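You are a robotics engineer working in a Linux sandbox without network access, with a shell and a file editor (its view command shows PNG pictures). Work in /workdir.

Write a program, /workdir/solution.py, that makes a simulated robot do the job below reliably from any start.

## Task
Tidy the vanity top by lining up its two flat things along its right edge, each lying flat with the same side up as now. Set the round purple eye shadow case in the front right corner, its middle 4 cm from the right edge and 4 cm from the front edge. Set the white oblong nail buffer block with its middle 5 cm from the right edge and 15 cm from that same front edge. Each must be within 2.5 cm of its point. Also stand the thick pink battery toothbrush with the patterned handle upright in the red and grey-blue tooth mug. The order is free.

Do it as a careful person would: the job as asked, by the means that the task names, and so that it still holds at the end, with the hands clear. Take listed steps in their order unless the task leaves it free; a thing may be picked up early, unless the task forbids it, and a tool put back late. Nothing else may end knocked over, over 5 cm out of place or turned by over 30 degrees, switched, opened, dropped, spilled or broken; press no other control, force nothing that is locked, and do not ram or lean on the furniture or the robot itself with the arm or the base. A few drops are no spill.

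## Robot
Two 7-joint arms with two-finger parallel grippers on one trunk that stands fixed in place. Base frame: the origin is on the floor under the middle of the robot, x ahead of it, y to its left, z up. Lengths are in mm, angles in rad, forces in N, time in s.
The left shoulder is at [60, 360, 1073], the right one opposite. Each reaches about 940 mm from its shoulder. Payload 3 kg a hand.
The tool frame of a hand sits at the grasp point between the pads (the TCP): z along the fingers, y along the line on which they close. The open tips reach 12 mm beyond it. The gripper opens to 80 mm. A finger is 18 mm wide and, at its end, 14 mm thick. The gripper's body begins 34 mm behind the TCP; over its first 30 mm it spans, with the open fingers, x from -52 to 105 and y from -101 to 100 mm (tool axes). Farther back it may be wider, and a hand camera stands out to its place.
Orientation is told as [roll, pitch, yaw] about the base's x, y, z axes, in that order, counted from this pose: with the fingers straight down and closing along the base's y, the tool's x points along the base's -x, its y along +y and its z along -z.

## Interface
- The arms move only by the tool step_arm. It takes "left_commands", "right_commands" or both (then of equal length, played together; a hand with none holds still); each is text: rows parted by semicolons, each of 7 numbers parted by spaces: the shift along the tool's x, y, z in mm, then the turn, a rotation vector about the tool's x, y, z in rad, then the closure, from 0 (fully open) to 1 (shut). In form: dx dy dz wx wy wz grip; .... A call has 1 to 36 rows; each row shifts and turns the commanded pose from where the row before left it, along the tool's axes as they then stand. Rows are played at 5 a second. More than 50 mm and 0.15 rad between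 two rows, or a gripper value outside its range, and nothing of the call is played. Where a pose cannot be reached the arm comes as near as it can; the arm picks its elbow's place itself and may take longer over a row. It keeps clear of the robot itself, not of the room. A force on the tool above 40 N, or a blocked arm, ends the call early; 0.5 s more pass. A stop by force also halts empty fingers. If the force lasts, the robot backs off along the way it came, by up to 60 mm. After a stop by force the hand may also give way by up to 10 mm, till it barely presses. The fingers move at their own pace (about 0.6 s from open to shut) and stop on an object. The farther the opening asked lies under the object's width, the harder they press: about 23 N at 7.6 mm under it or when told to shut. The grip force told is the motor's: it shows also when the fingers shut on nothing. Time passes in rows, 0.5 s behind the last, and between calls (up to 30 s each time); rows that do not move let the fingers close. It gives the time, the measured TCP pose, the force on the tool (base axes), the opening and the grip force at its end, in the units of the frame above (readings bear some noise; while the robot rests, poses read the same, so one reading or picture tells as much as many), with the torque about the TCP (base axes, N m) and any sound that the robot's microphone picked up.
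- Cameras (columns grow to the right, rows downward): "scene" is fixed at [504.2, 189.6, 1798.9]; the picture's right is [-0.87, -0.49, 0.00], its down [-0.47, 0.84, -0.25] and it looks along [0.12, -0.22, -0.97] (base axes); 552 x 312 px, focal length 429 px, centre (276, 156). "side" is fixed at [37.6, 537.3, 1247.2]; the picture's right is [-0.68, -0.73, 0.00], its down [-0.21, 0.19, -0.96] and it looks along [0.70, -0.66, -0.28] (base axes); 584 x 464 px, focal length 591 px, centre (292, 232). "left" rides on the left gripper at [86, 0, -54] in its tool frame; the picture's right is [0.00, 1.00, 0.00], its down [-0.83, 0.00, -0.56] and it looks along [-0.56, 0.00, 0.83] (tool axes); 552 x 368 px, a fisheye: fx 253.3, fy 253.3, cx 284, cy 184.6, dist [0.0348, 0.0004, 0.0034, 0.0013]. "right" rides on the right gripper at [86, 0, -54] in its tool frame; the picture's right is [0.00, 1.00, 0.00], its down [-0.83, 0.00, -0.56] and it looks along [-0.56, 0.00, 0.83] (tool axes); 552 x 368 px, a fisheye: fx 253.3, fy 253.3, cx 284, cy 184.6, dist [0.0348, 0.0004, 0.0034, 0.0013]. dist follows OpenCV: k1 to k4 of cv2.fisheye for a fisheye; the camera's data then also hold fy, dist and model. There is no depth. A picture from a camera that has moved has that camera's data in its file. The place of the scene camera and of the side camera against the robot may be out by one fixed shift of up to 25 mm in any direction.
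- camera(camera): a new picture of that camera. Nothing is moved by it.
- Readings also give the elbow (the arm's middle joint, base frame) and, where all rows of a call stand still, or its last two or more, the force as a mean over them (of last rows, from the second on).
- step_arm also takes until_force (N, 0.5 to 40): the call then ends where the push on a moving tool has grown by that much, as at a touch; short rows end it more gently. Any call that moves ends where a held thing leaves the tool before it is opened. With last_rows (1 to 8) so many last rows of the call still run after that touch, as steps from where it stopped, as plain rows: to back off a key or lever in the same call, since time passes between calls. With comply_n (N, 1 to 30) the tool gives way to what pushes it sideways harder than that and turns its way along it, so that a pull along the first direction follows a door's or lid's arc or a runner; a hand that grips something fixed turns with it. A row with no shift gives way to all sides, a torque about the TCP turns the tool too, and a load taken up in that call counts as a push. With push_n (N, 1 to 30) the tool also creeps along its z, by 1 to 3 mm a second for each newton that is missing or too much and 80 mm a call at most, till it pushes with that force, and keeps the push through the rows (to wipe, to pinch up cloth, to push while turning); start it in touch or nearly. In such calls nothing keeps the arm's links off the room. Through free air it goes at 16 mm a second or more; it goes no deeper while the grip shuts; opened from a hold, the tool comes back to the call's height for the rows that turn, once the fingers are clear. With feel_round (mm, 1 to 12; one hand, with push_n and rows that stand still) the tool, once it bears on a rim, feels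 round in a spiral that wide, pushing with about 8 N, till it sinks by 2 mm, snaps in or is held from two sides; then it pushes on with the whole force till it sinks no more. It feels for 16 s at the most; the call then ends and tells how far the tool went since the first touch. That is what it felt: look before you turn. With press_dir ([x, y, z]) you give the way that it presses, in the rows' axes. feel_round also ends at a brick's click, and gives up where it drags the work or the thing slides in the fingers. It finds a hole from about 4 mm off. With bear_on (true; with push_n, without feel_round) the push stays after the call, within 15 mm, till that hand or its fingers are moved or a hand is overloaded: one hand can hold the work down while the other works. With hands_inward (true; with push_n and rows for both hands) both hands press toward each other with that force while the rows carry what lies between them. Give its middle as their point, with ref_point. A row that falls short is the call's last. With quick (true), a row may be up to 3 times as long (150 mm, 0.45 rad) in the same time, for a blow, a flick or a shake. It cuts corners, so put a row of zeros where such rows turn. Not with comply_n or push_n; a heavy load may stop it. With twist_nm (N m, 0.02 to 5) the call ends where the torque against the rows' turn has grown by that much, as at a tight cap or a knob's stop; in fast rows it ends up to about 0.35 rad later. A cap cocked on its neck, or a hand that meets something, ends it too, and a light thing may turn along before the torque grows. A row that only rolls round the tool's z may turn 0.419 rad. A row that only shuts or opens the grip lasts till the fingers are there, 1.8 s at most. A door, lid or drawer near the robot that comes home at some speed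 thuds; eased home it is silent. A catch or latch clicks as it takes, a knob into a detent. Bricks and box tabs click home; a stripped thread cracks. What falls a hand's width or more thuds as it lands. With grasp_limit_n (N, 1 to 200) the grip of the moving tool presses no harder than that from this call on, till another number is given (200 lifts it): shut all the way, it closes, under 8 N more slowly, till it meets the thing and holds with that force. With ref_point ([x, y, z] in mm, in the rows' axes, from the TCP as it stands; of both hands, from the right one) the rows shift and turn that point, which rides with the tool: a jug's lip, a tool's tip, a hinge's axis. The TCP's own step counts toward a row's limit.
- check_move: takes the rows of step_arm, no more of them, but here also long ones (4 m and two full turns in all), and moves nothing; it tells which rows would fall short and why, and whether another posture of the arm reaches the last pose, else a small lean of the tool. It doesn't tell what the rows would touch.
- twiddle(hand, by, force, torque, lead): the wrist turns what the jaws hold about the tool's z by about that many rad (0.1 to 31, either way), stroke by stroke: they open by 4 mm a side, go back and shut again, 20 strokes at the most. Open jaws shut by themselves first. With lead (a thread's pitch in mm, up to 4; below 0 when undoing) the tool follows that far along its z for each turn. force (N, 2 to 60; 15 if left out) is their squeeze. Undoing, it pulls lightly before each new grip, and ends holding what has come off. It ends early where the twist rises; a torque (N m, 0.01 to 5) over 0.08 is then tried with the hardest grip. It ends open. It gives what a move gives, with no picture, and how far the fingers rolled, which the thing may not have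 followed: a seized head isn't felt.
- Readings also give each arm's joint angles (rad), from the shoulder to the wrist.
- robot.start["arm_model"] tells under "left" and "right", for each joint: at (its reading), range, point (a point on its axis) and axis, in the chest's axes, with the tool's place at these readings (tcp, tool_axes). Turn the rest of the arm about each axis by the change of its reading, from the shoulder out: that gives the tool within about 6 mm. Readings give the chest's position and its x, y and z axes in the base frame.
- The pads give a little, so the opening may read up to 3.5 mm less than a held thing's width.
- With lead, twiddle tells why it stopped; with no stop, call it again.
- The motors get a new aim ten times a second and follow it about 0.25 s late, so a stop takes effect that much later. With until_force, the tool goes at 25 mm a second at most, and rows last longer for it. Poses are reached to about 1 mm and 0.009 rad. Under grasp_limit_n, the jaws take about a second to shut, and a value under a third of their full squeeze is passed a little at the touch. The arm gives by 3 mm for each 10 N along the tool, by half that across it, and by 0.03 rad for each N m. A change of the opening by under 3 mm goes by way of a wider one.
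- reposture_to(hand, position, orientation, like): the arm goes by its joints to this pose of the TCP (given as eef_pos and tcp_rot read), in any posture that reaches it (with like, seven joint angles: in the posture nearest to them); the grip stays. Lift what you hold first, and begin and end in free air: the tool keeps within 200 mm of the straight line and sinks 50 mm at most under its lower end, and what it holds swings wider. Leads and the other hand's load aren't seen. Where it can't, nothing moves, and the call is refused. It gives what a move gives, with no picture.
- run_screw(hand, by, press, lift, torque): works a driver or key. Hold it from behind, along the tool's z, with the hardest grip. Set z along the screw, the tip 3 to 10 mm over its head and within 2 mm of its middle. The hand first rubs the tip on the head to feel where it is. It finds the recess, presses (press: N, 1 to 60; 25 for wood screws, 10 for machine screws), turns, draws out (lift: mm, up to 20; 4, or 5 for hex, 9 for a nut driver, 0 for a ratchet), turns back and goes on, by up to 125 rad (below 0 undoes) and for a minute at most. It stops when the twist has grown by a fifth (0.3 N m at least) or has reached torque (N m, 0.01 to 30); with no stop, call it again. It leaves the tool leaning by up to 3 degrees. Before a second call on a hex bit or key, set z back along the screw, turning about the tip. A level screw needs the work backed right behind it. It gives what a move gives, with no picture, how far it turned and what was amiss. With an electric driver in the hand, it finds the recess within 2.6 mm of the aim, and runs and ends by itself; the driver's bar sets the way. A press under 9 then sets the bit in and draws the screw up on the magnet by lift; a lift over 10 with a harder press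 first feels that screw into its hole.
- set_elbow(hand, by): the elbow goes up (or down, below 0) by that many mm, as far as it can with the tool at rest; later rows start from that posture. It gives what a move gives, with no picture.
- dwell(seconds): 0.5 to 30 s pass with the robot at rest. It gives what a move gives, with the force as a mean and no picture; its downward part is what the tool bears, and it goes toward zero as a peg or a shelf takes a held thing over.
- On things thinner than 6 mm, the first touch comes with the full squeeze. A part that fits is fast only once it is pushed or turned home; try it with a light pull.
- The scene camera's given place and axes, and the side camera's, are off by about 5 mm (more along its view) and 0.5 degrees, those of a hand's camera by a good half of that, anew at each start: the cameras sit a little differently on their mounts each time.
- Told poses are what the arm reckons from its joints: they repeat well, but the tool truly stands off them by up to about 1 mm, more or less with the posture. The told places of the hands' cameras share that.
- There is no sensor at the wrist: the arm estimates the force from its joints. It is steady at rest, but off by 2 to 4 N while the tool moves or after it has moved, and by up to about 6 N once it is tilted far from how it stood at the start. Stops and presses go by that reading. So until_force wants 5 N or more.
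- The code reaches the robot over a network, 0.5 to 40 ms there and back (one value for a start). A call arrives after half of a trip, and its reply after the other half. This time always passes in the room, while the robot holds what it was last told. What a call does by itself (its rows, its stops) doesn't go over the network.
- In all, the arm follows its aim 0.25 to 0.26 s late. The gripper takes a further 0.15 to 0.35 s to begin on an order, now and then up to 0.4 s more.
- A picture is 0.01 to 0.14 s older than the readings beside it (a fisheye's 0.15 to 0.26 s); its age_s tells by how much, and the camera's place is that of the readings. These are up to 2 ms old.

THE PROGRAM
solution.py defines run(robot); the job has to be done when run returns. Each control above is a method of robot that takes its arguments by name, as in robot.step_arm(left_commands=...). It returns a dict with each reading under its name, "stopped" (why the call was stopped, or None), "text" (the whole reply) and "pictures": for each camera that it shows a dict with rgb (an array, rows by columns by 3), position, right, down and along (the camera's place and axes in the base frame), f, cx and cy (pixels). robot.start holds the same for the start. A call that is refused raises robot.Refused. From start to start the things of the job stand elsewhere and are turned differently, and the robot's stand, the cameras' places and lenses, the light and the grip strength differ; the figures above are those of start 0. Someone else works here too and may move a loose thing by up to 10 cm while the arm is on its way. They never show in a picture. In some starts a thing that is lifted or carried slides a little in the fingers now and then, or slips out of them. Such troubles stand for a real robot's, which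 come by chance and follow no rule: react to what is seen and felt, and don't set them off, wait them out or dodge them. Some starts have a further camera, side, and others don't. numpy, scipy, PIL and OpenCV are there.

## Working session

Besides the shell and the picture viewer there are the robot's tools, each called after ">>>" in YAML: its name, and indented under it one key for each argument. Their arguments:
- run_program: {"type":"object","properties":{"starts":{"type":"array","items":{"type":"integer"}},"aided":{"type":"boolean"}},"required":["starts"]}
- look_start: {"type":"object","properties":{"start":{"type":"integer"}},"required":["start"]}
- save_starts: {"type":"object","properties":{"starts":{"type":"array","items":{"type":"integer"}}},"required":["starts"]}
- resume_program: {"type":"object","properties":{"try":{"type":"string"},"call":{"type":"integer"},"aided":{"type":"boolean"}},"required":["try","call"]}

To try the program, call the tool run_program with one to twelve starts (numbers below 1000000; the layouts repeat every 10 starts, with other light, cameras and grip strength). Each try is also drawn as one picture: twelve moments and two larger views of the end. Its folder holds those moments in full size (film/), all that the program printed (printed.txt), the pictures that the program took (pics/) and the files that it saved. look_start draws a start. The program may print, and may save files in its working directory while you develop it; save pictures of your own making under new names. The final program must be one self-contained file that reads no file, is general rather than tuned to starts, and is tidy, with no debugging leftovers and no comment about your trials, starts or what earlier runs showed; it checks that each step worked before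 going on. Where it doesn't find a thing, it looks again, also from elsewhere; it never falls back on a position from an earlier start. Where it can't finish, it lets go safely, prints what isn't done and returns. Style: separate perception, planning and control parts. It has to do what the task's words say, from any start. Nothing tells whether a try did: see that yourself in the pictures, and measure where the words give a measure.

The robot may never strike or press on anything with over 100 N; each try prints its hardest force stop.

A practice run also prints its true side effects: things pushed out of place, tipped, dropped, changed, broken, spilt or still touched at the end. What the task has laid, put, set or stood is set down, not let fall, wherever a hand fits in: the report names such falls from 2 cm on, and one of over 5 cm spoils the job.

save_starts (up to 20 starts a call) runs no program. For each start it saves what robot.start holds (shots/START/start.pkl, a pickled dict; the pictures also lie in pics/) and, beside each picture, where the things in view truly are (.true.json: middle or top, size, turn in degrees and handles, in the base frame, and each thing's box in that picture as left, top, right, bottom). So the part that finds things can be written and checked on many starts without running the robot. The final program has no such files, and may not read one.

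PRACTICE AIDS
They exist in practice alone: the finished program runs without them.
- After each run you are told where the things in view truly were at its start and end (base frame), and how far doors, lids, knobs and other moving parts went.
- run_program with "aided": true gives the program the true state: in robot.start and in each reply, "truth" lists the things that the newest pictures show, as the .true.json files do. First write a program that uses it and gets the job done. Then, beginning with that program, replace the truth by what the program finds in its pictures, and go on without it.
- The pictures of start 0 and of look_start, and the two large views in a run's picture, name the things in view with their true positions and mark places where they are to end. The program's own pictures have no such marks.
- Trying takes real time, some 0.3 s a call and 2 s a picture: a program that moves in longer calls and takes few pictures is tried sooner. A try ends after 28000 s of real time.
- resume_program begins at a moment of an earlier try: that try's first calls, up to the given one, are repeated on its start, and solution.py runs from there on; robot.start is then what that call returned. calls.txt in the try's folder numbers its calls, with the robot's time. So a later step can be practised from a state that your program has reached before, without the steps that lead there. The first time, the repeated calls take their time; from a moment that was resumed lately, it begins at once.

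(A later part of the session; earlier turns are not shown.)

View /tmp/m.png

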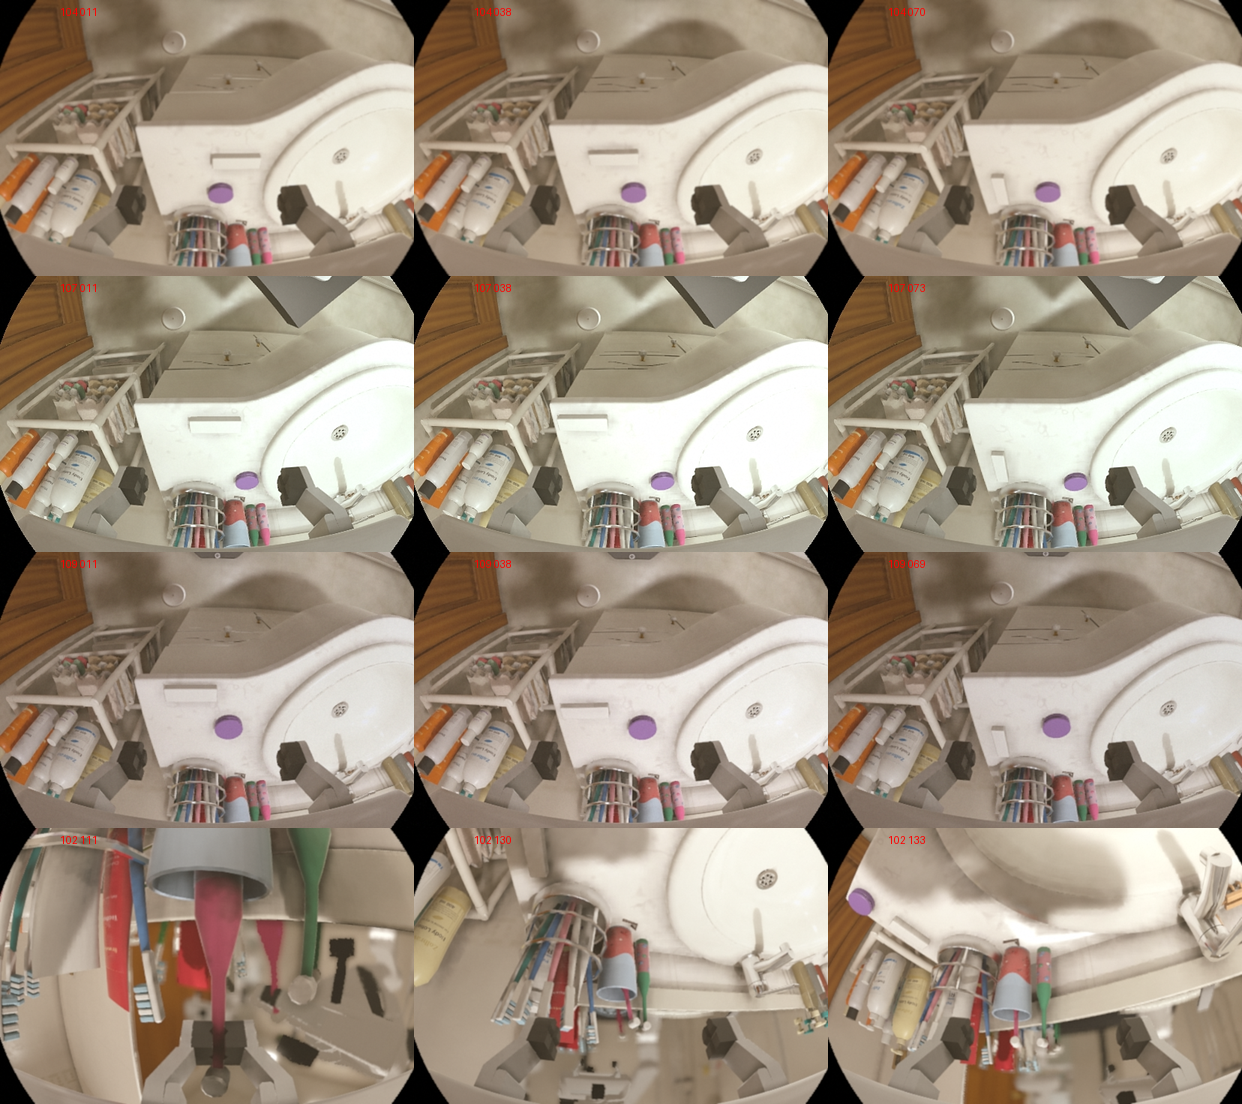

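>>> run_program:
  starts: [4110,52711,733,90214,615,31876,2247,777128,5039,18062,64357,250901]

```text
start 4110: the program ran to its end; ended at 165 s after 114 calls; force stops 0; side effects: none; picture: runs/024_start4110/film.png
truly, at the start (base frame, mm): nail buffer middle [577.0, 76.0, 838.0], turned -90.0 degrees; vanity right top top [650.0, 0.0, 830.0], turned -90.0 degrees; eye shadow case middle [638.0, 37.0, 835.0], turned -12.0 degrees; battery toothbrush middle [856.0, 157.0, 919.0], turned -90.0 degrees; tooth mug middle [839.0, 78.0, 893.0], turned -90.0 degrees; lotion bottle pump middle [717.0, -326.0, 993.0], slid to -0.0 (shut 0.0, open 13.0); deodorant can cap middle [674.0, -448.0, 961.0], turned -80.0 degrees; lotion bottle pump middle [816.0, -318.0, 1033.0], slid to -0.0 (shut 0.0, open 13.0); deodorant can cap middle [668.0, -362.0, 856.0], turned -90.0 degrees; toothbrush middle [760.0, -42.0, 938.0], turned -141.0 degrees; washbasin tap lever middle [827.0, 398.0, 937.0], turned to -0.0 degrees (shut 0.0, open 28.0); toothbrush middle [773.0, -53.0, 938.0], turned -122.0 degrees; mouth rinse bottle flip lid middle [804.0, -41.0, 1000.0], turned to -0.0 degrees (shut 0.0, open 150.0); toothbrush middle [752.0, -25.0, 938.0], turned -165.0 degrees; lotion bottle middle [724.0, -328.0, 866.0], turned -105.0 degrees; hairspray can cap middle [772.0, -450.0, 951.0], turned -90.0 degrees
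truly, at the end (base frame, mm): nail buffer middle [673.0, -60.0, 838.0], turned -1.0 degrees; vanity right top top [650.0, 0.0, 830.0], turned -90.0 degrees; eye shadow case middle [561.0, -69.0, 835.0], turned -8.0 degrees; battery toothbrush middle [844.0, 72.0, 923.0], turned -111.0 degrees; tooth mug middle [839.0, 78.0, 893.0], turned -90.0 degrees; washbasin tap lever middle [827.0, 398.0, 937.0], turned to -0.0 degrees (shut 0.0, open 28.0); deodorant can cap middle [674.0, -448.0, 961.0], turned -80.0 degrees; hand lotion bottle pump middle [845.0, 651.0, 1029.0], slid to -0.0 (shut 0.0, open 13.0); lotion bottle pump middle [717.0, -326.0, 993.0], slid to -0.0 (shut 0.0, open 13.0)
truly, parts that move: lotion bottle pump slides from 0 (shut) to 13 (open) mm: -0 at the start, -0 to -0 on the way, -0 at the end; washbasin tap lever turns from 0 (shut) to 28 (open) degrees: -0 at the start, -0 to -0 on the way, -0 at the end; mouth rinse bottle flip lid turns from 0 (shut) to 150 (open) degrees: -0 at the start, -0 to -0 on the way, -0 at the end; eye shadow case lid turns from 0 (shut) to 125 (open) degrees: -0 at the start, -0 to -0 on the way, -0 at the end; hand lotion bottle pump slides from 0 (shut) to 13 (open) mm: -0 at the start, -0 to -0 on the way, -0 at the end
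Done.

start 52711: the program ran to its end; ended at 164 s after 114 calls; force stops 0; side effects: none; picture: runs/024_start52711/film.png
truly, at the start (base frame, mm): nail buffer middle [555.0, -122.0, 838.0], turned -90.0 degrees; vanity right top top [600.0, -50.0, 830.0], turned -90.0 degrees; eye shadow case middle [612.0, 34.0, 835.0], turned -83.0 degrees; battery toothbrush middle [806.0, 107.0, 919.0], turned -90.0 degrees; tooth mug middle [789.0, 28.0, 893.0], turned -90.0 degrees; washbasin tap lever middle [777.0, 348.0, 937.0], turned to -0.0 degrees (shut 0.0, open 28.0); lotion bottle pump middle [667.0, -376.0, 993.0], slid to -0.0 (shut 0.0, open 13.0); lotion bottle pump middle [766.0, -368.0, 1033.0], slid to -0.0 (shut 0.0, open 13.0); deodorant can cap middle [624.0, -498.0, 961.0], turned -80.0 degrees; mouth rinse bottle flip lid middle [754.0, -91.0, 1000.0], turned to -0.0 degrees (shut 0.0, open 150.0); toothbrush middle [710.0, -91.0, 938.0], turned -141.0 degrees; toothbrush middle [702.0, -74.0, 938.0], turned -165.0 degrees; toothbrush middle [723.0, -103.0, 938.0], turned -122.0 degrees; toothbrush middle [706.0, -41.0, 938.0], turned 153.0 degrees; toothbrush middle [701.0, -57.0, 938.0], turned 175.0 degrees; hair claw jaw middle [778.0, 417.0, 856.0], turned to -0.0 degrees (shut 0.0, open 50.0)
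truly, at the end (base frame, mm): nail buffer middle [623.0, -111.0, 838.0], turned 0.0 degrees; vanity right top top [600.0, -50.0, 830.0], turned -90.0 degrees; eye shadow case middle [512.0, -121.0, 835.0], turned -83.0 degrees; battery toothbrush middle [780.0, 35.0, 923.0], turned -121.0 degrees; tooth mug middle [792.0, 26.0, 893.0], turned -90.0 degrees; washbasin tap lever middle [777.0, 348.0, 937.0], turned to -0.0 degrees (shut 0.0, open 28.0); lotion bottle pump middle [667.0, -376.0, 993.0], slid to -0.0 (shut 0.0, open 13.0); deodorant can cap middle [624.0, -498.0, 961.0], turned -80.0 degrees; hand lotion bottle pump middle [795.0, 602.0, 1029.0], slid to -0.0 (shut 0.0, open 13.0)
truly, parts that move: washbasin tap lever turns from 0 (shut) to 28 (open) degrees: -0 at the start, -0 to -0 on the way, -0 at the end; lotion bottle pump slides from 0 (shut) to 13 (open) mm: -0 at the start, -0 to -0 on the way, -0 at the end; mouth rinse bottle flip lid turns from 0 (shut) to 150 (open) degrees: -0 at the start, -0 to -0 on the way, -0 at the end; hair claw jaw turns from 0 (shut) to 50 (open) degrees: -0 at the start, -0 to -0 on the way, -0 at the end; eye shadow case lid turns from 0 (shut) to 125 (open) degrees: -0 at the start, -0 to -0 on the way, 0 at the end; hand lotion bottle pump slides from 0 (shut) to 13 (open) mm: -0 at the start, -0 to -0 on the way, -0 at the end
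Done.

start 733: the program ran to its end; ended at 202 s after 140 calls; force stops 0; side effects: none; picture: runs/024_start733/film.png
truly, at the start (base frame, mm): nail buffer middle [519.0, -43.0, 838.0], turned -90.0 degrees; vanity right top top [600.0, -50.0, 830.0], turned -90.0 degrees; eye shadow case middle [640.0, 10.0, 835.0], turned -90.0 degrees; battery toothbrush middle [806.0, 107.0, 919.0], turned -90.0 degrees; tooth mug middle [789.0, 28.0, 893.0], turned -90.0 degrees; lotion bottle pump middle [667.0, -376.0, 993.0], slid to -0.0 (shut 0.0, open 13.0); mouth rinse bottle flip lid middle [754.0, -91.0, 1000.0], turned to -0.0 degrees (shut 0.0, open 150.0); toothbrush middle [710.0, -91.0, 938.0], turned -141.0 degrees; lotion bottle pump middle [766.0, -368.0, 1033.0], slid to -0.0 (shut 0.0, open 13.0); toothbrush middle [702.0, -74.0, 938.0], turned -165.0 degrees; toothbrush middle [723.0, -103.0, 938.0], turned -122.0 degrees; toothbrush middle [701.0, -58.0, 938.0], turned 175.0 degrees; toothbrush middle [706.0, -41.0, 938.0], turned 153.0 degrees; deodorant can cap middle [624.0, -498.0, 961.0], turned -80.0 degrees; mouth rinse bottle middle [754.0, -91.0, 917.0], turned -90.0 degrees; deodorant can cap middle [618.0, -412.0, 856.0], turned -90.0 degrees
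truly, at the end (base frame, mm): nail buffer middle [627.0, -112.0, 838.0], turned 179.0 degrees; vanity right top top [600.0, -50.0, 830.0], turned -90.0 degrees; eye shadow case middle [512.0, -121.0, 835.0], turned -90.0 degrees; battery toothbrush middle [791.0, 23.0, 923.0], turned -115.0 degrees; tooth mug middle [789.0, 28.0, 893.0], turned -90.0 degrees; lotion bottle pump middle [667.0, -376.0, 993.0], slid to -0.0 (shut 0.0, open 13.0); deodorant can cap middle [624.0, -498.0, 961.0], turned -80.0 degrees; washbasin tap lever middle [777.0, 348.0, 937.0], turned to -0.0 degrees (shut 0.0, open 28.0); hand lotion bottle pump middle [795.0, 601.0, 1029.0], slid to -0.0 (shut 0.0, open 13.0); sun spray bottle cap middle [618.0, -588.0, 946.0], turned -90.0 degrees; deodorant can cap middle [618.0, -412.0, 856.0], turned -90.0 degrees
truly, parts that move: lotion bottle pump slides from 0 (shut) to 13 (open) mm: -0 at the start, -0 to -0 on the way, -0 at the end; mouth rinse bottle flip lid turns from 0 (shut) to 150 (open) degrees: -0 at the start, -0 to -0 on the way, -0 at the end; eye shadow case lid turns from 0 (shut) to 125 (open) degrees: -0 at the start, -0 to -0 on the way, 0 at the end; washbasin tap lever turns from 0 (shut) to 28 (open) degrees: -0 at the start, -0 to -0 on the way, -0 at the end; hand lotion bottle pump slides from 0 (shut) to 13 (open) mm: -0 at the start, -0 to -0 on the way, -0 at the end
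Looking again: the buffer was missed
Done.

start 90214: the program ran to its end; ended at 194 s after 138 calls; force stops 0; side effects: none; picture: runs/024_start90214/film.png
truly, at the start (base frame, mm): nail buffer middle [592.0, -40.0, 838.0], turned -90.0 degrees; vanity right top top [650.0, -100.0, 830.0], turned -90.0 degrees; eye shadow case middle [679.0, -65.0, 835.0], turned -17.0 degrees; battery toothbrush middle [856.0, 57.0, 919.0], turned -90.0 degrees; tooth mug middle [839.0, -22.0, 893.0], turned -90.0 degrees; lotion bottle pump middle [717.0, -426.0, 993.0], slid to -0.0 (shut 0.0, open 13.0); lotion bottle pump middle [816.0, -418.0, 1033.0], slid to -0.0 (shut 0.0, open 13.0); washbasin tap lever middle [827.0, 298.0, 937.0], turned to -0.0 degrees (shut 0.0, open 28.0); deodorant can cap middle [674.0, -548.0, 961.0], turned -80.0 degrees; mouth rinse bottle flip lid middle [804.0, -141.0, 1000.0], turned to -0.0 degrees (shut 0.0, open 150.0); toothbrush middle [760.0, -141.0, 938.0], turned -141.0 degrees; toothbrush middle [773.0, -153.0, 938.0], turned -122.0 degrees; toothbrush middle [752.0, -124.0, 938.0], turned -165.0 degrees; hairspray can cap middle [772.0, -550.0, 951.0], turned -90.0 degrees; deodorant can cap middle [668.0, -462.0, 856.0], turned -90.0 degrees; toothbrush middle [751.0, -107.0, 938.0], turned 175.0 degrees
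truly, at the end (base frame, mm): nail buffer middle [671.0, -159.0, 838.0], turned 0.0 degrees; vanity right top top [650.0, -100.0, 830.0], turned -90.0 degrees; eye shadow case middle [561.0, -169.0, 835.0], turned -17.0 degrees; battery toothbrush middle [833.0, -19.0, 923.0], turned -119.0 degrees; tooth mug middle [839.0, -22.0, 893.0], turned -90.0 degrees; washbasin tap lever middle [827.0, 298.0, 937.0], turned to -0.0 degrees (shut 0.0, open 28.0); deodorant can cap middle [674.0, -548.0, 961.0], turned -80.0 degrees; lotion bottle pump middle [717.0, -426.0, 993.0], slid to -0.0 (shut 0.0, open 13.0)
truly, parts that move: lotion bottle pump slides from 0 (shut) to 13 (open) mm: -0 at the start, -0 to -0 on the way, -0 at the end; washbasin tap lever turns from 0 (shut) to 28 (open) degrees: -0 at the start, -0 to -0 on the way, -0 at the end; mouth rinse bottle flip lid turns from 0 (shut) to 150 (open) degrees: -0 at the start, -0 to -0 on the way, -0 at the end; eye shadow case lid turns from 0 (shut) to 125 (open) degrees: -0 at the start, -0 to -0 on the way, 0 at the end; hand lotion bottle pump slides from 0 (shut) to 13 (open) mm: -0 at the start, -0 to -0 on the way, -0 at the end
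Looking again: the case did not reach its place
Done.

start 615: the program ran to its end; ended at 181 s after 120 calls; force stops 0; side effects: none; picture: runs/024_start615/film.png
truly, at the start (base frame, mm): nail buffer middle [402.0, 59.0, 838.0], turned -90.0 degrees; vanity right top top [500.0, -50.0, 830.0], turned -90.0 degrees; eye shadow case middle [506.0, 41.0, 835.0], turned 95.0 degrees; battery toothbrush middle [706.0, 107.0, 919.0], turned -90.0 degrees; tooth mug middle [689.0, 28.0, 893.0], turned -90.0 degrees; lotion bottle pump middle [567.0, -376.0, 993.0], slid to -0.0 (shut 0.0, open 13.0); lotion bottle pump middle [666.0, -368.0, 1033.0], slid to -0.0 (shut 0.0, open 13.0); mouth rinse bottle flip lid middle [654.0, -91.0, 1000.0], turned to -0.0 degrees (shut 0.0, open 150.0); washbasin tap lever middle [677.0, 348.0, 937.0], turned to -0.0 degrees (shut 0.0, open 28.0); toothbrush middle [623.0, -103.0, 938.0], turned -122.0 degrees; toothbrush middle [610.0, -91.0, 938.0], turned -141.0 degrees; toothbrush middle [602.0, -74.0, 938.0], turned -165.0 degrees; toothbrush middle [601.0, -58.0, 938.0], turned 175.0 degrees; toothbrush middle [606.0, -41.0, 938.0], turned 153.0 degrees; toothbrush middle [688.0, -88.0, 938.0], turned -33.0 degrees; mouth rinse bottle middle [654.0, -91.0, 917.0], turned -90.0 degrees
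truly, at the end (base frame, mm): nail buffer middle [524.0, -110.0, 838.0], turned -180.0 degrees; vanity right top top [500.0, -50.0, 830.0], turned -90.0 degrees; eye shadow case middle [411.0, -120.0, 835.0], turned 65.0 degrees; battery toothbrush middle [691.0, 23.0, 923.0], turned -111.0 degrees; tooth mug middle [689.0, 28.0, 893.0], turned -90.0 degrees; lotion bottle pump middle [567.0, -376.0, 993.0], slid to -0.0 (shut 0.0, open 13.0); deodorant can cap middle [524.0, -498.0, 961.0], turned -80.0 degrees; lotion bottle pump middle [666.0, -368.0, 1033.0], slid to -0.0 (shut 0.0, open 13.0); sun spray bottle cap middle [518.0, -588.0, 946.0], turned -90.0 degrees; deodorant can cap middle [518.0, -412.0, 856.0], turned -90.0 degrees; hairspray can cap middle [622.0, -500.0, 951.0], turned -90.0 degrees; lotion bottle middle [574.0, -378.0, 866.0], turned -105.0 degrees; deodorant can middle [524.0, -498.0, 863.0], turned -80.0 degrees; dry shampoo can cap middle [678.0, -555.0, 991.0], turned -90.0 degrees; mousse can cap middle [684.0, -488.0, 931.0], turned -90.0 degrees; deodorant can middle [518.0, -412.0, 811.0], turned -90.0 degrees
truly, parts that move: lotion bottle pump slides from 0 (shut) to 13 (open) mm: -0 at the start, -0 to -0 on the way, -0 at the end; mouth rinse bottle flip lid turns from 0 (shut) to 150 (open) degrees: -0 at the start, -0 to -0 on the way, -0 at the end; washbasin tap lever turns from 0 (shut) to 28 (open) degrees: -0 at the start, -0 to -0 on the way, -0 at the end; eye shadow case lid turns from 0 (shut) to 125 (open) degrees: -0 at the start, -0 to -0 on the way, 0 at the end
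Done.

start 31876: the program ran to its end; ended at 169 s after 115 calls; force stops 0; side effects: none; picture: runs/024_start31876/film.png
truly, at the start (base frame, mm): nail buffer middle [460.0, -6.0, 838.0], turned -90.0 degrees; vanity right top top [550.0, 0.0, 830.0], turned -90.0 degrees; eye shadow case middle [549.0, 95.0, 835.0], turned -109.0 degrees; battery toothbrush middle [756.0, 157.0, 919.0], turned -90.0 degrees; tooth mug middle [739.0, 78.0, 893.0], turned -90.0 degrees; lotion bottle pump middle [617.0, -326.0, 993.0], slid to -0.0 (shut 0.0, open 13.0); mouth rinse bottle flip lid middle [704.0, -41.0, 1000.0], turned to -0.0 degrees (shut 0.0, open 150.0); lotion bottle pump middle [716.0, -318.0, 1033.0], slid to -0.0 (shut 0.0, open 13.0); toothbrush middle [660.0, -41.0, 938.0], turned -141.0 degrees; toothbrush middle [673.0, -53.0, 938.0], turned -122.0 degrees; toothbrush middle [652.0, -24.0, 938.0], turned -165.0 degrees; toothbrush middle [651.0, -8.0, 938.0], turned 175.0 degrees; toothbrush middle [656.0, 9.0, 938.0], turned 153.0 degrees; toothbrush middle [738.0, -38.0, 938.0], turned -33.0 degrees; mouth rinse bottle middle [704.0, -41.0, 917.0], turned -90.0 degrees; deodorant can cap middle [574.0, -448.0, 961.0], turned -80.0 degrees
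truly, at the end (base frame, mm): nail buffer middle [564.0, -59.0, 838.0], turned -180.0 degrees; vanity right top top [550.0, 0.0, 830.0], turned -90.0 degrees; eye shadow case middle [461.0, -71.0, 835.0], turned -139.0 degrees; battery toothbrush middle [736.0, 79.0, 923.0], turned -114.0 degrees; tooth mug middle [739.0, 78.0, 893.0], turned -90.0 degrees; lotion bottle pump middle [617.0, -326.0, 993.0], slid to -0.0 (shut 0.0, open 13.0); deodorant can cap middle [574.0, -448.0, 961.0], turned -80.0 degrees; lotion bottle pump middle [716.0, -318.0, 1033.0], slid to -0.0 (shut 0.0, open 13.0); sun spray bottle cap middle [568.0, -538.0, 946.0], turned -90.0 degrees; deodorant can cap middle [568.0, -362.0, 856.0], turned -90.0 degrees; hairspray can cap middle [672.0, -450.0, 951.0], turned -90.0 degrees; lotion bottle middle [624.0, -328.0, 866.0], turned -105.0 degrees; deodorant can middle [574.0, -448.0, 863.0], turned -80.0 degrees; dry shampoo can cap middle [728.0, -505.0, 991.0], turned -90.0 degrees; deodorant can middle [568.0, -362.0, 811.0], turned -90.0 degrees; mousse can cap middle [734.0, -438.0, 931.0], turned -90.0 degrees
truly, parts that move: lotion bottle pump slides from 0 (shut) to 13 (open) mm: -0 at the start, -0 to -0 on the way, -0 at the end; mouth rinse bottle flip lid turns from 0 (shut) to 150 (open) degrees: -0 at the start, -0 to -0 on the way, -0 at the end; eye shadow case lid turns from 0 (shut) to 125 (open) degrees: -0 at the start, -0 to -0 on the way, 0 at the end; washbasin tap lever turns from 0 (shut) to 28 (open) degrees: -0 at the start, -0 to -0 on the way, -0 at the end
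Done.

start 2247: the program ran to its end; ended at 174 s after 120 calls; force stops 0; side effects: none; picture: runs/024_start2247/film.png
truly, at the start (base frame, mm): nail buffer middle [377.0, 488.0, 838.0], turned -45.0 degrees; vanity right top top [459.0, 531.0, 830.0], turned -45.0 degrees; eye shadow case middle [439.0, 650.0, 835.0], turned 130.0 degrees; battery toothbrush middle [494.0, 787.0, 919.0], turned -45.0 degrees; tooth mug middle [538.0, 719.0, 893.0], turned -45.0 degrees; mouth rinse bottle flip lid middle [598.0, 611.0, 1000.0], turned to -0.0 degrees (shut 0.0, open 150.0); toothbrush middle [528.0, 612.0, 938.0], turned -161.0 degrees; toothbrush middle [536.0, 597.0, 938.0], turned -140.0 degrees; toothbrush middle [549.0, 585.0, 938.0], turned -120.0 degrees; toothbrush middle [566.0, 579.0, 938.0], turned -96.0 degrees; toothbrush middle [583.0, 580.0, 938.0], turned -77.0 degrees; toothbrush middle [561.0, 672.0, 938.0], turned 105.0 degrees; toothpaste tube middle [544.0, 639.0, 920.0], turned 30.0 degrees; toothbrush middle [619.0, 637.0, 938.0], turned 12.0 degrees; toothpaste tube middle [592.0, 653.0, 938.0], turned -40.0 degrees; mouth rinse bottle middle [598.0, 611.0, 917.0], turned -45.0 degrees
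truly, at the end (base frame, mm): nail buffer middle [520.0, 505.0, 838.0], turned 45.0 degrees; vanity right top top [459.0, 531.0, 830.0], turned -45.0 degrees; eye shadow case middle [445.0, 418.0, 835.0], turned 130.0 degrees; battery toothbrush middle [528.0, 719.0, 924.0], turned -73.0 degrees; tooth mug middle [538.0, 719.0, 893.0], turned -45.0 degrees; washbasin tap lever middle [303.0, 937.0, 937.0], turned to -0.0 degrees (shut 0.0, open 28.0); hand lotion bottle pump middle [136.0, 1129.0, 1029.0], slid to -0.0 (shut 0.0, open 13.0)
truly, parts that move: mouth rinse bottle flip lid turns from 0 (shut) to 150 (open) degrees: -0 at the start, -0 to -0 on the way, -0 at the end; eye shadow case lid turns from 0 (shut) to 125 (open) degrees: -0 at the start, -0 to -0 on the way, -0 at the end; washbasin tap lever turns from 0 (shut) to 28 (open) degrees: -0 at the start, -0 to -0 on the way, -0 at the end; lotion bottle pump slides from 0 (shut) to 13 (open) mm: -0 at the start, -0 to -0 on the way, -0 at the end; hand lotion bottle pump slides from 0 (shut) to 13 (open) mm: -0 at the start, -0 to -0 on the way, -0 at the end
Done.

start 777128: the program ran to its end; ended at 165 s after 114 calls; force stops 0; side effects: none; picture: runs/024_start777128/film.png
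truly, at the start (base frame, mm): nail buffer middle [638.0, -80.0, 838.0], turned -90.0 degrees; vanity right top top [700.0, -50.0, 830.0], turned -90.0 degrees; eye shadow case middle [740.0, 10.0, 835.0], turned -90.0 degrees; battery toothbrush middle [906.0, 107.0, 919.0], turned -90.0 degrees; tooth mug middle [889.0, 28.0, 893.0], turned -90.0 degrees; washbasin tap lever middle [877.0, 348.0, 937.0], turned to -0.0 degrees (shut 0.0, open 28.0); lotion bottle pump middle [767.0, -376.0, 993.0], slid to -0.0 (shut 0.0, open 13.0); toothbrush middle [806.0, -41.0, 938.0], turned 153.0 degrees; toothbrush middle [801.0, -58.0, 938.0], turned 175.0 degrees; lotion bottle pump middle [866.0, -368.0, 1033.0], slid to -0.0 (shut 0.0, open 13.0); eye shadow case lid middle [740.0, 10.0, 843.0], turned to -0.0 degrees (shut 0.0, open 125.0); toothbrush middle [872.0, -22.0, 938.0], turned 60.0 degrees; deodorant can cap middle [724.0, -498.0, 961.0], turned -80.0 degrees; toothbrush middle [802.0, -75.0, 938.0], turned -165.0 degrees; battery toothbrush middle [908.0, 77.0, 919.0], turned -90.0 degrees; toothpaste tube middle [836.0, -33.0, 920.0], turned -15.0 degrees
truly, at the end (base frame, mm): nail buffer middle [723.0, -111.0, 838.0], turned 0.0 degrees; vanity right top top [700.0, -50.0, 830.0], turned -90.0 degrees; eye shadow case middle [610.0, -120.0, 835.0], turned -90.0 degrees; battery toothbrush middle [890.0, 21.0, 923.0], turned -112.0 degrees; tooth mug middle [889.0, 28.0, 893.0], turned -90.0 degrees; washbasin tap lever middle [877.0, 348.0, 937.0], turned to -0.0 degrees (shut 0.0, open 28.0); hand lotion bottle pump middle [895.0, 601.0, 1029.0], slid to -0.0 (shut 0.0, open 13.0)
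truly, parts that move: washbasin tap lever turns from 0 (shut) to 28 (open) degrees: -0 at the start, -0 to -0 on the way, -0 at the end; lotion bottle pump slides from 0 (shut) to 13 (open) mm: -0 at the start, -0 to -0 on the way, -0 at the end; eye shadow case lid turns from 0 (shut) to 125 (open) degrees: -0 at the start, -0 to -0 on the way, -0 at the end; mouth rinse bottle flip lid turns from 0 (shut) to 150 (open) degrees: -0 at the start, -0 to -0 on the way, -0 at the end; hand lotion bottle pump slides from 0 (shut) to 13 (open) mm: -0 at the start, -0 to -0 on the way, -0 at the end
Done.

start 5039: the program ran to its end; ended at 198 s after 140 calls; force stops 0; side effects: none; picture: runs/024_start5039/film.png
truly, at the start (base frame, mm): nail buffer middle [497.0, -64.0, 838.0], turned -90.0 degrees; vanity right top top [600.0, -50.0, 830.0], turned -90.0 degrees; eye shadow case middle [574.0, 1.0, 835.0], turned -118.0 degrees; battery toothbrush middle [806.0, 107.0, 919.0], turned -90.0 degrees; tooth mug middle [789.0, 28.0, 893.0], turned -90.0 degrees; lotion bottle pump middle [667.0, -376.0, 993.0], slid to -0.0 (shut 0.0, open 13.0); lotion bottle pump middle [766.0, -368.0, 1033.0], slid to -0.0 (shut 0.0, open 13.0); mouth rinse bottle flip lid middle [754.0, -91.0, 1000.0], turned to -0.0 degrees (shut 0.0, open 150.0); toothbrush middle [723.0, -103.0, 938.0], turned -122.0 degrees; deodorant can cap middle [624.0, -498.0, 961.0], turned -80.0 degrees; toothbrush middle [710.0, -91.0, 938.0], turned -141.0 degrees; toothbrush middle [702.0, -74.0, 938.0], turned -165.0 degrees; toothbrush middle [701.0, -57.0, 938.0], turned 175.0 degrees; hairspray can cap middle [722.0, -500.0, 951.0], turned -90.0 degrees; toothbrush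 middle [706.0, -41.0, 938.0], turned 153.0 degrees; toothbrush middle [788.0, -88.0, 938.0], turned -33.0 degrees
truly, at the end (base frame, mm): nail buffer middle [623.0, -108.0, 838.0], turned -180.0 degrees; vanity right top top [600.0, -50.0, 830.0], turned -90.0 degrees; eye shadow case middle [511.0, -119.0, 835.0], turned -118.0 degrees; battery toothbrush middle [791.0, 24.0, 923.0], turned -110.0 degrees; tooth mug middle [789.0, 28.0, 893.0], turned -90.0 degrees; lotion bottle pump middle [667.0, -376.0, 993.0], slid to -0.0 (shut 0.0, open 13.0); deodorant can cap middle [624.0, -498.0, 961.0], turned -80.0 degrees; washbasin tap lever middle [777.0, 348.0, 937.0], turned to -0.0 degrees (shut 0.0, open 28.0)
truly, parts that move: lotion bottle pump slides from 0 (shut) to 13 (open) mm: -0 at the start, -0 to -0 on the way, -0 at the end; mouth rinse bottle flip lid turns from 0 (shut) to 150 (open) degrees: -0 at the start, -0 to -0 on the way, -0 at the end; eye shadow case lid turns from 0 (shut) to 125 (open) degrees: -0 at the start, -0 to -0 on the way, 0 at the end; washbasin tap lever turns from 0 (shut) to 28 (open) degrees: -0 at the start, -0 to -0 on the way, -0 at the end
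Looking again: the buffer was missed
Done.

start 18062: the program ran to its end; ended at 172 s after 117 calls; force stops 0; side effects: none; picture: runs/024_start18062/film.png
truly, at the start (base frame, mm): nail buffer middle [537.0, 71.0, 838.0], turned -90.0 degrees; vanity right top top [600.0, 0.0, 830.0], turned -90.0 degrees; eye shadow case middle [619.0, 79.0, 835.0], turned -70.0 degrees; battery toothbrush middle [806.0, 157.0, 919.0], turned -90.0 degrees; tooth mug middle [789.0, 78.0, 893.0], turned -90.0 degrees; lotion bottle pump middle [667.0, -326.0, 993.0], slid to -0.0 (shut 0.0, open 13.0); lotion bottle pump middle [766.0, -318.0, 1033.0], slid to -0.0 (shut 0.0, open 13.0); mouth rinse bottle flip lid middle [754.0, -41.0, 1000.0], turned to -0.0 degrees (shut 0.0, open 150.0); toothbrush middle [710.0, -41.0, 938.0], turned -141.0 degrees; toothbrush middle [723.0, -53.0, 938.0], turned -122.0 degrees; deodorant can cap middle [624.0, -448.0, 961.0], turned -80.0 degrees; toothbrush middle [702.0, -24.0, 938.0], turned -165.0 degrees; toothbrush middle [701.0, -8.0, 938.0], turned 175.0 degrees; toothbrush middle [706.0, 9.0, 938.0], turned 153.0 degrees; deodorant can cap middle [618.0, -362.0, 856.0], turned -90.0 degrees; lotion bottle middle [674.0, -328.0, 866.0], turned -105.0 degrees
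truly, at the end (base frame, mm): nail buffer middle [625.0, -59.0, 838.0], turned 0.0 degrees; vanity right top top [600.0, 0.0, 830.0], turned -90.0 degrees; eye shadow case middle [509.0, -68.0, 835.0], turned -70.0 degrees; battery toothbrush middle [795.0, 73.0, 923.0], turned -116.0 degrees; tooth mug middle [789.0, 78.0, 893.0], turned -90.0 degrees; lotion bottle pump middle [667.0, -326.0, 993.0], slid to -0.0 (shut 0.0, open 13.0); deodorant can cap middle [624.0, -448.0, 961.0], turned -80.0 degrees; washbasin tap lever middle [777.0, 398.0, 937.0], turned to -0.0 degrees (shut 0.0, open 28.0); sun spray bottle cap middle [618.0, -538.0, 946.0], turned -90.0 degrees
truly, parts that move: lotion bottle pump slides from 0 (shut) to 13 (open) mm: -0 at the start, -0 to -0 on the way, -0 at the end; mouth rinse bottle flip lid turns from 0 (shut) to 150 (open) degrees: -0 at the start, -0 to -0 on the way, -0 at the end; eye shadow case lid turns from 0 (shut) to 125 (open) degrees: -0 at the start, -0 to -0 on the way, -0 at the end; washbasin tap lever turns from 0 (shut) to 28 (open) degrees: -0 at the start, -0 to -0 on the way, -0 at the end
Done.

start 64357: the program ran to its end; ended at 170 s after 120 calls; force stops 0; side effects: none; picture: runs/024_start64357/film.png
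truly, at the start (base frame, mm): nail buffer middle [377.0, 488.0, 838.0], turned -45.0 degrees; vanity right top top [459.0, 531.0, 830.0], turned -45.0 degrees; eye shadow case middle [439.0, 650.0, 835.0], turned 130.0 degrees; battery toothbrush middle [494.0, 787.0, 919.0], turned -45.0 degrees; tooth mug middle [538.0, 719.0, 893.0], turned -45.0 degrees; toothbrush middle [528.0, 612.0, 938.0], turned -161.0 degrees; toothbrush middle [536.0, 597.0, 938.0], turned -140.0 degrees; mouth rinse bottle flip lid middle [598.0, 611.0, 1000.0], turned to -0.0 degrees (shut 0.0, open 150.0); toothbrush middle [549.0, 585.0, 938.0], turned -120.0 degrees; toothbrush middle [566.0, 579.0, 938.0], turned -96.0 degrees; toothbrush middle [583.0, 580.0, 938.0], turned -77.0 degrees; toothbrush middle [561.0, 672.0, 938.0], turned 105.0 degrees; toothpaste tube middle [544.0, 639.0, 920.0], turned 30.0 degrees; toothpaste tube middle [592.0, 653.0, 938.0], turned -40.0 degrees; mouth rinse bottle middle [598.0, 611.0, 917.0], turned -45.0 degrees; toothbrush middle [619.0, 637.0, 938.0], turned 12.0 degrees
truly, at the end (base frame, mm): nail buffer middle [518.0, 504.0, 838.0], turned 46.0 degrees; vanity right top top [459.0, 531.0, 830.0], turned -45.0 degrees; eye shadow case middle [447.0, 418.0, 835.0], turned 138.0 degrees; battery toothbrush middle [527.0, 712.0, 923.0], turned -81.0 degrees; tooth mug middle [540.0, 720.0, 893.0], turned -45.0 degrees; washbasin tap lever middle [303.0, 937.0, 937.0], turned to -0.0 degrees (shut 0.0, open 28.0)
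truly, parts that move: mouth rinse bottle flip lid turns from 0 (shut) to 150 (open) degrees: -0 at the start, -0 to -0 on the way, -0 at the end; eye shadow case lid turns from 0 (shut) to 125 (open) degrees: -0 at the start, -0 to -0 on the way, 0 at the end; washbasin tap lever turns from 0 (shut) to 28 (open) degrees: -0 at the start, -0 to -0 on the way, -0 at the end; lotion bottle pump slides from 0 (shut) to 13 (open) mm: -0 at the start, -0 to -0 on the way, -0 at the end
Done.

start 250901: the program ran to its end; ended at 164 s after 114 calls; force stops 0; side effects: none; picture: runs/024_start250901/film.png
truly, at the start (base frame, mm): nail buffer middle [555.0, -122.0, 838.0], turned -90.0 degrees; vanity right top top [600.0, -50.0, 830.0], turned -90.0 degrees; eye shadow case middle [612.0, 34.0, 835.0], turned -83.0 degrees; battery toothbrush middle [806.0, 107.0, 919.0], turned -90.0 degrees; tooth mug middle [789.0, 28.0, 893.0], turned -90.0 degrees; lotion bottle pump middle [667.0, -376.0, 993.0], slid to -0.0 (shut 0.0, open 13.0); lotion bottle pump middle [766.0, -368.0, 1033.0], slid to -0.0 (shut 0.0, open 13.0); mouth rinse bottle flip lid middle [754.0, -91.0, 1000.0], turned to -0.0 degrees (shut 0.0, open 150.0); toothbrush middle [723.0, -103.0, 938.0], turned -122.0 degrees; toothbrush middle [710.0, -91.0, 938.0], turned -141.0 degrees; toothbrush middle [702.0, -74.0, 938.0], turned -165.0 degrees; toothbrush middle [701.0, -58.0, 938.0], turned 175.0 degrees; toothbrush middle [706.0, -41.0, 938.0], turned 153.0 degrees; deodorant can cap middle [624.0, -498.0, 961.0], turned -80.0 degrees; toothbrush middle [788.0, -88.0, 938.0], turned -33.0 degrees; mouth rinse bottle middle [754.0, -91.0, 917.0], turned -90.0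 degrees
truly, at the end (base frame, mm): nail buffer middle [624.0, -109.0, 838.0], turned 0.0 degrees; vanity right top top [600.0, -50.0, 830.0], turned -90.0 degrees; eye shadow case middle [510.0, -119.0, 835.0], turned -83.0 degrees; battery toothbrush middle [789.0, 22.0, 923.0], turned -110.0 degrees; tooth mug middle [789.0, 28.0, 893.0], turned -90.0 degrees; washbasin tap lever middle [777.0, 348.0, 937.0], turned to -0.0 degrees (shut 0.0, open 28.0); lotion bottle pump middle [667.0, -376.0, 993.0], slid to -0.0 (shut 0.0, open 13.0); deodorant can cap middle [624.0, -498.0, 961.0], turned -80.0 degrees; hand lotion bottle pump middle [795.0, 601.0, 1029.0], slid to -0.0 (shut 0.0, open 13.0)
truly, parts that move: lotion bottle pump slides from 0 (shut) to 13 (open) mm: -0 at the start, -0 to -0 on the way, -0 at the end; mouth rinse bottle flip lid turns from 0 (shut) to 150 (open) degrees: -0 at the start, -0 to -0 on the way, -0 at the end; eye shadow case lid turns from 0 (shut) to 125 (open) degrees: -0 at the start, -0 to -0 on the way, -0 at the end; washbasin tap lever turns from 0 (shut) to 28 (open) degrees: -0 at the start, -0 to -0 on the way, -0 at the end; hand lotion bottle pump slides from 0 (shut) to 13 (open) mm: -0 at the start, -0 to -0 on the way, -0 at the end
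Done.
```

```bash
cd /workdir; python3 - <<'E'
from PIL import Image, ImageDraw
import glob,os,json
import numpy as np
def pics(s): return sorted(p for p in glob.glob(f'runs/024_start{s}/pics/*_left.png'))
W,H=345,230
im=Image.new('RGB',(4*W,4*H))
def put(p,r,c,crop=None):
    a=Image.open(p).convert('RGB')
    if crop: a=a.crop(crop)
    a=a.resize((W,H),Image.LANCZOS)
    ImageDraw.Draw(a).text((50,6),p.split('start')[1].replace('/pics/',' '),fill=(255,0,0));im.paste(a,(c*W,r*H))
for r,s in enumerate((733,5039,90214)):
    P=pics(s)[2:]
    for c in range(4): put(P[6*c],r,c,(130,100,400,280))
for c,s in enumerate((52711,64357,2247,250901)): put(pics(s)[-1],3,c,(160,140,370,280))
im.save('/tmp/m.png')
E
grep -v "check_move\|camera" runs/024_start90214/calls.txt | sed -n 14,30p | cut -c1-200
```

```text
31 43.8 s step_arm
32 45.1 s step_arm
33 47.0 s step_arm
35 49.1 s step_arm
38 50.9 s step_arm
41 53.1 s step_arm
44 61.2 s step_arm
47 63.3 s step_arm
51 66.9 s step_arm
53 69.3 s step_arm
54 71.4 s step_arm
55 73.4 s step_arm
56 76.0 s step_arm
57 77.9 s step_arm
59 80.2 s step_arm
62 82.0 s step_arm
65 84.2 s step_arm
```

View /tmp/m.png

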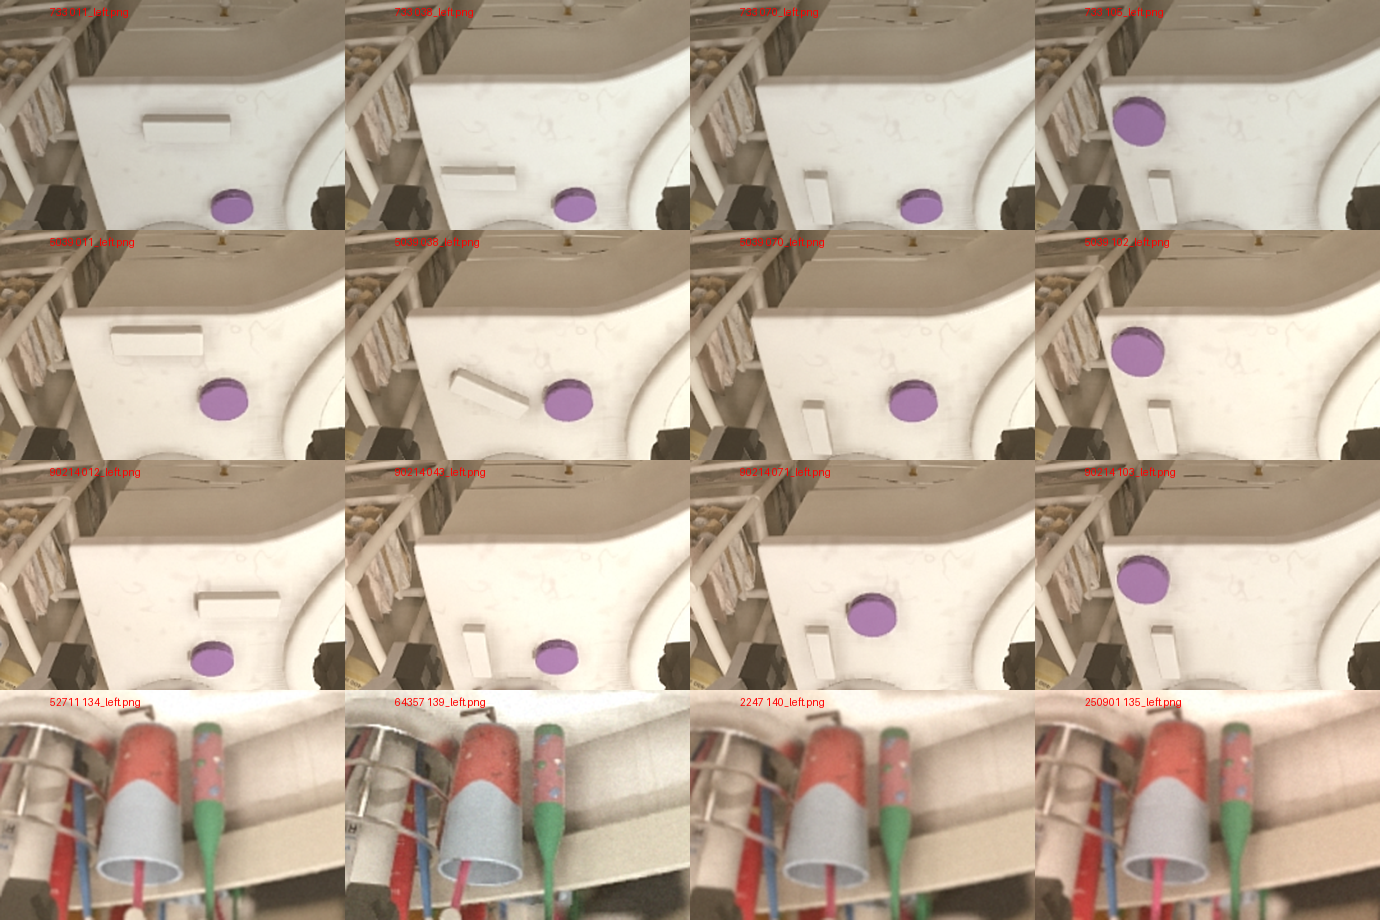

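```bash
cd /workdir; md5sum solution.py runs/023_start100/solution.py runs/024_start250901/solution.py; grep -c "DEV\|truth\|pickle\|open(" solution.py; grep -n "^import\|^from" solution.py
```

```text
9c436dcc161604f86d5aeacce1af23f9  solution.py
9c436dcc161604f86d5aeacce1af23f9  runs/023_start100/solution.py
9c436dcc161604f86d5aeacce1af23f9  runs/024_start250901/solution.py
0
9:import copy
10:import itertools
11:from collections import namedtuple
13:import cv2
14:import numpy as np
15:from scipy import ndimage
16:from scipy.interpolate import PchipInterpolator
17:from scipy.spatial.transform import Rotation
```

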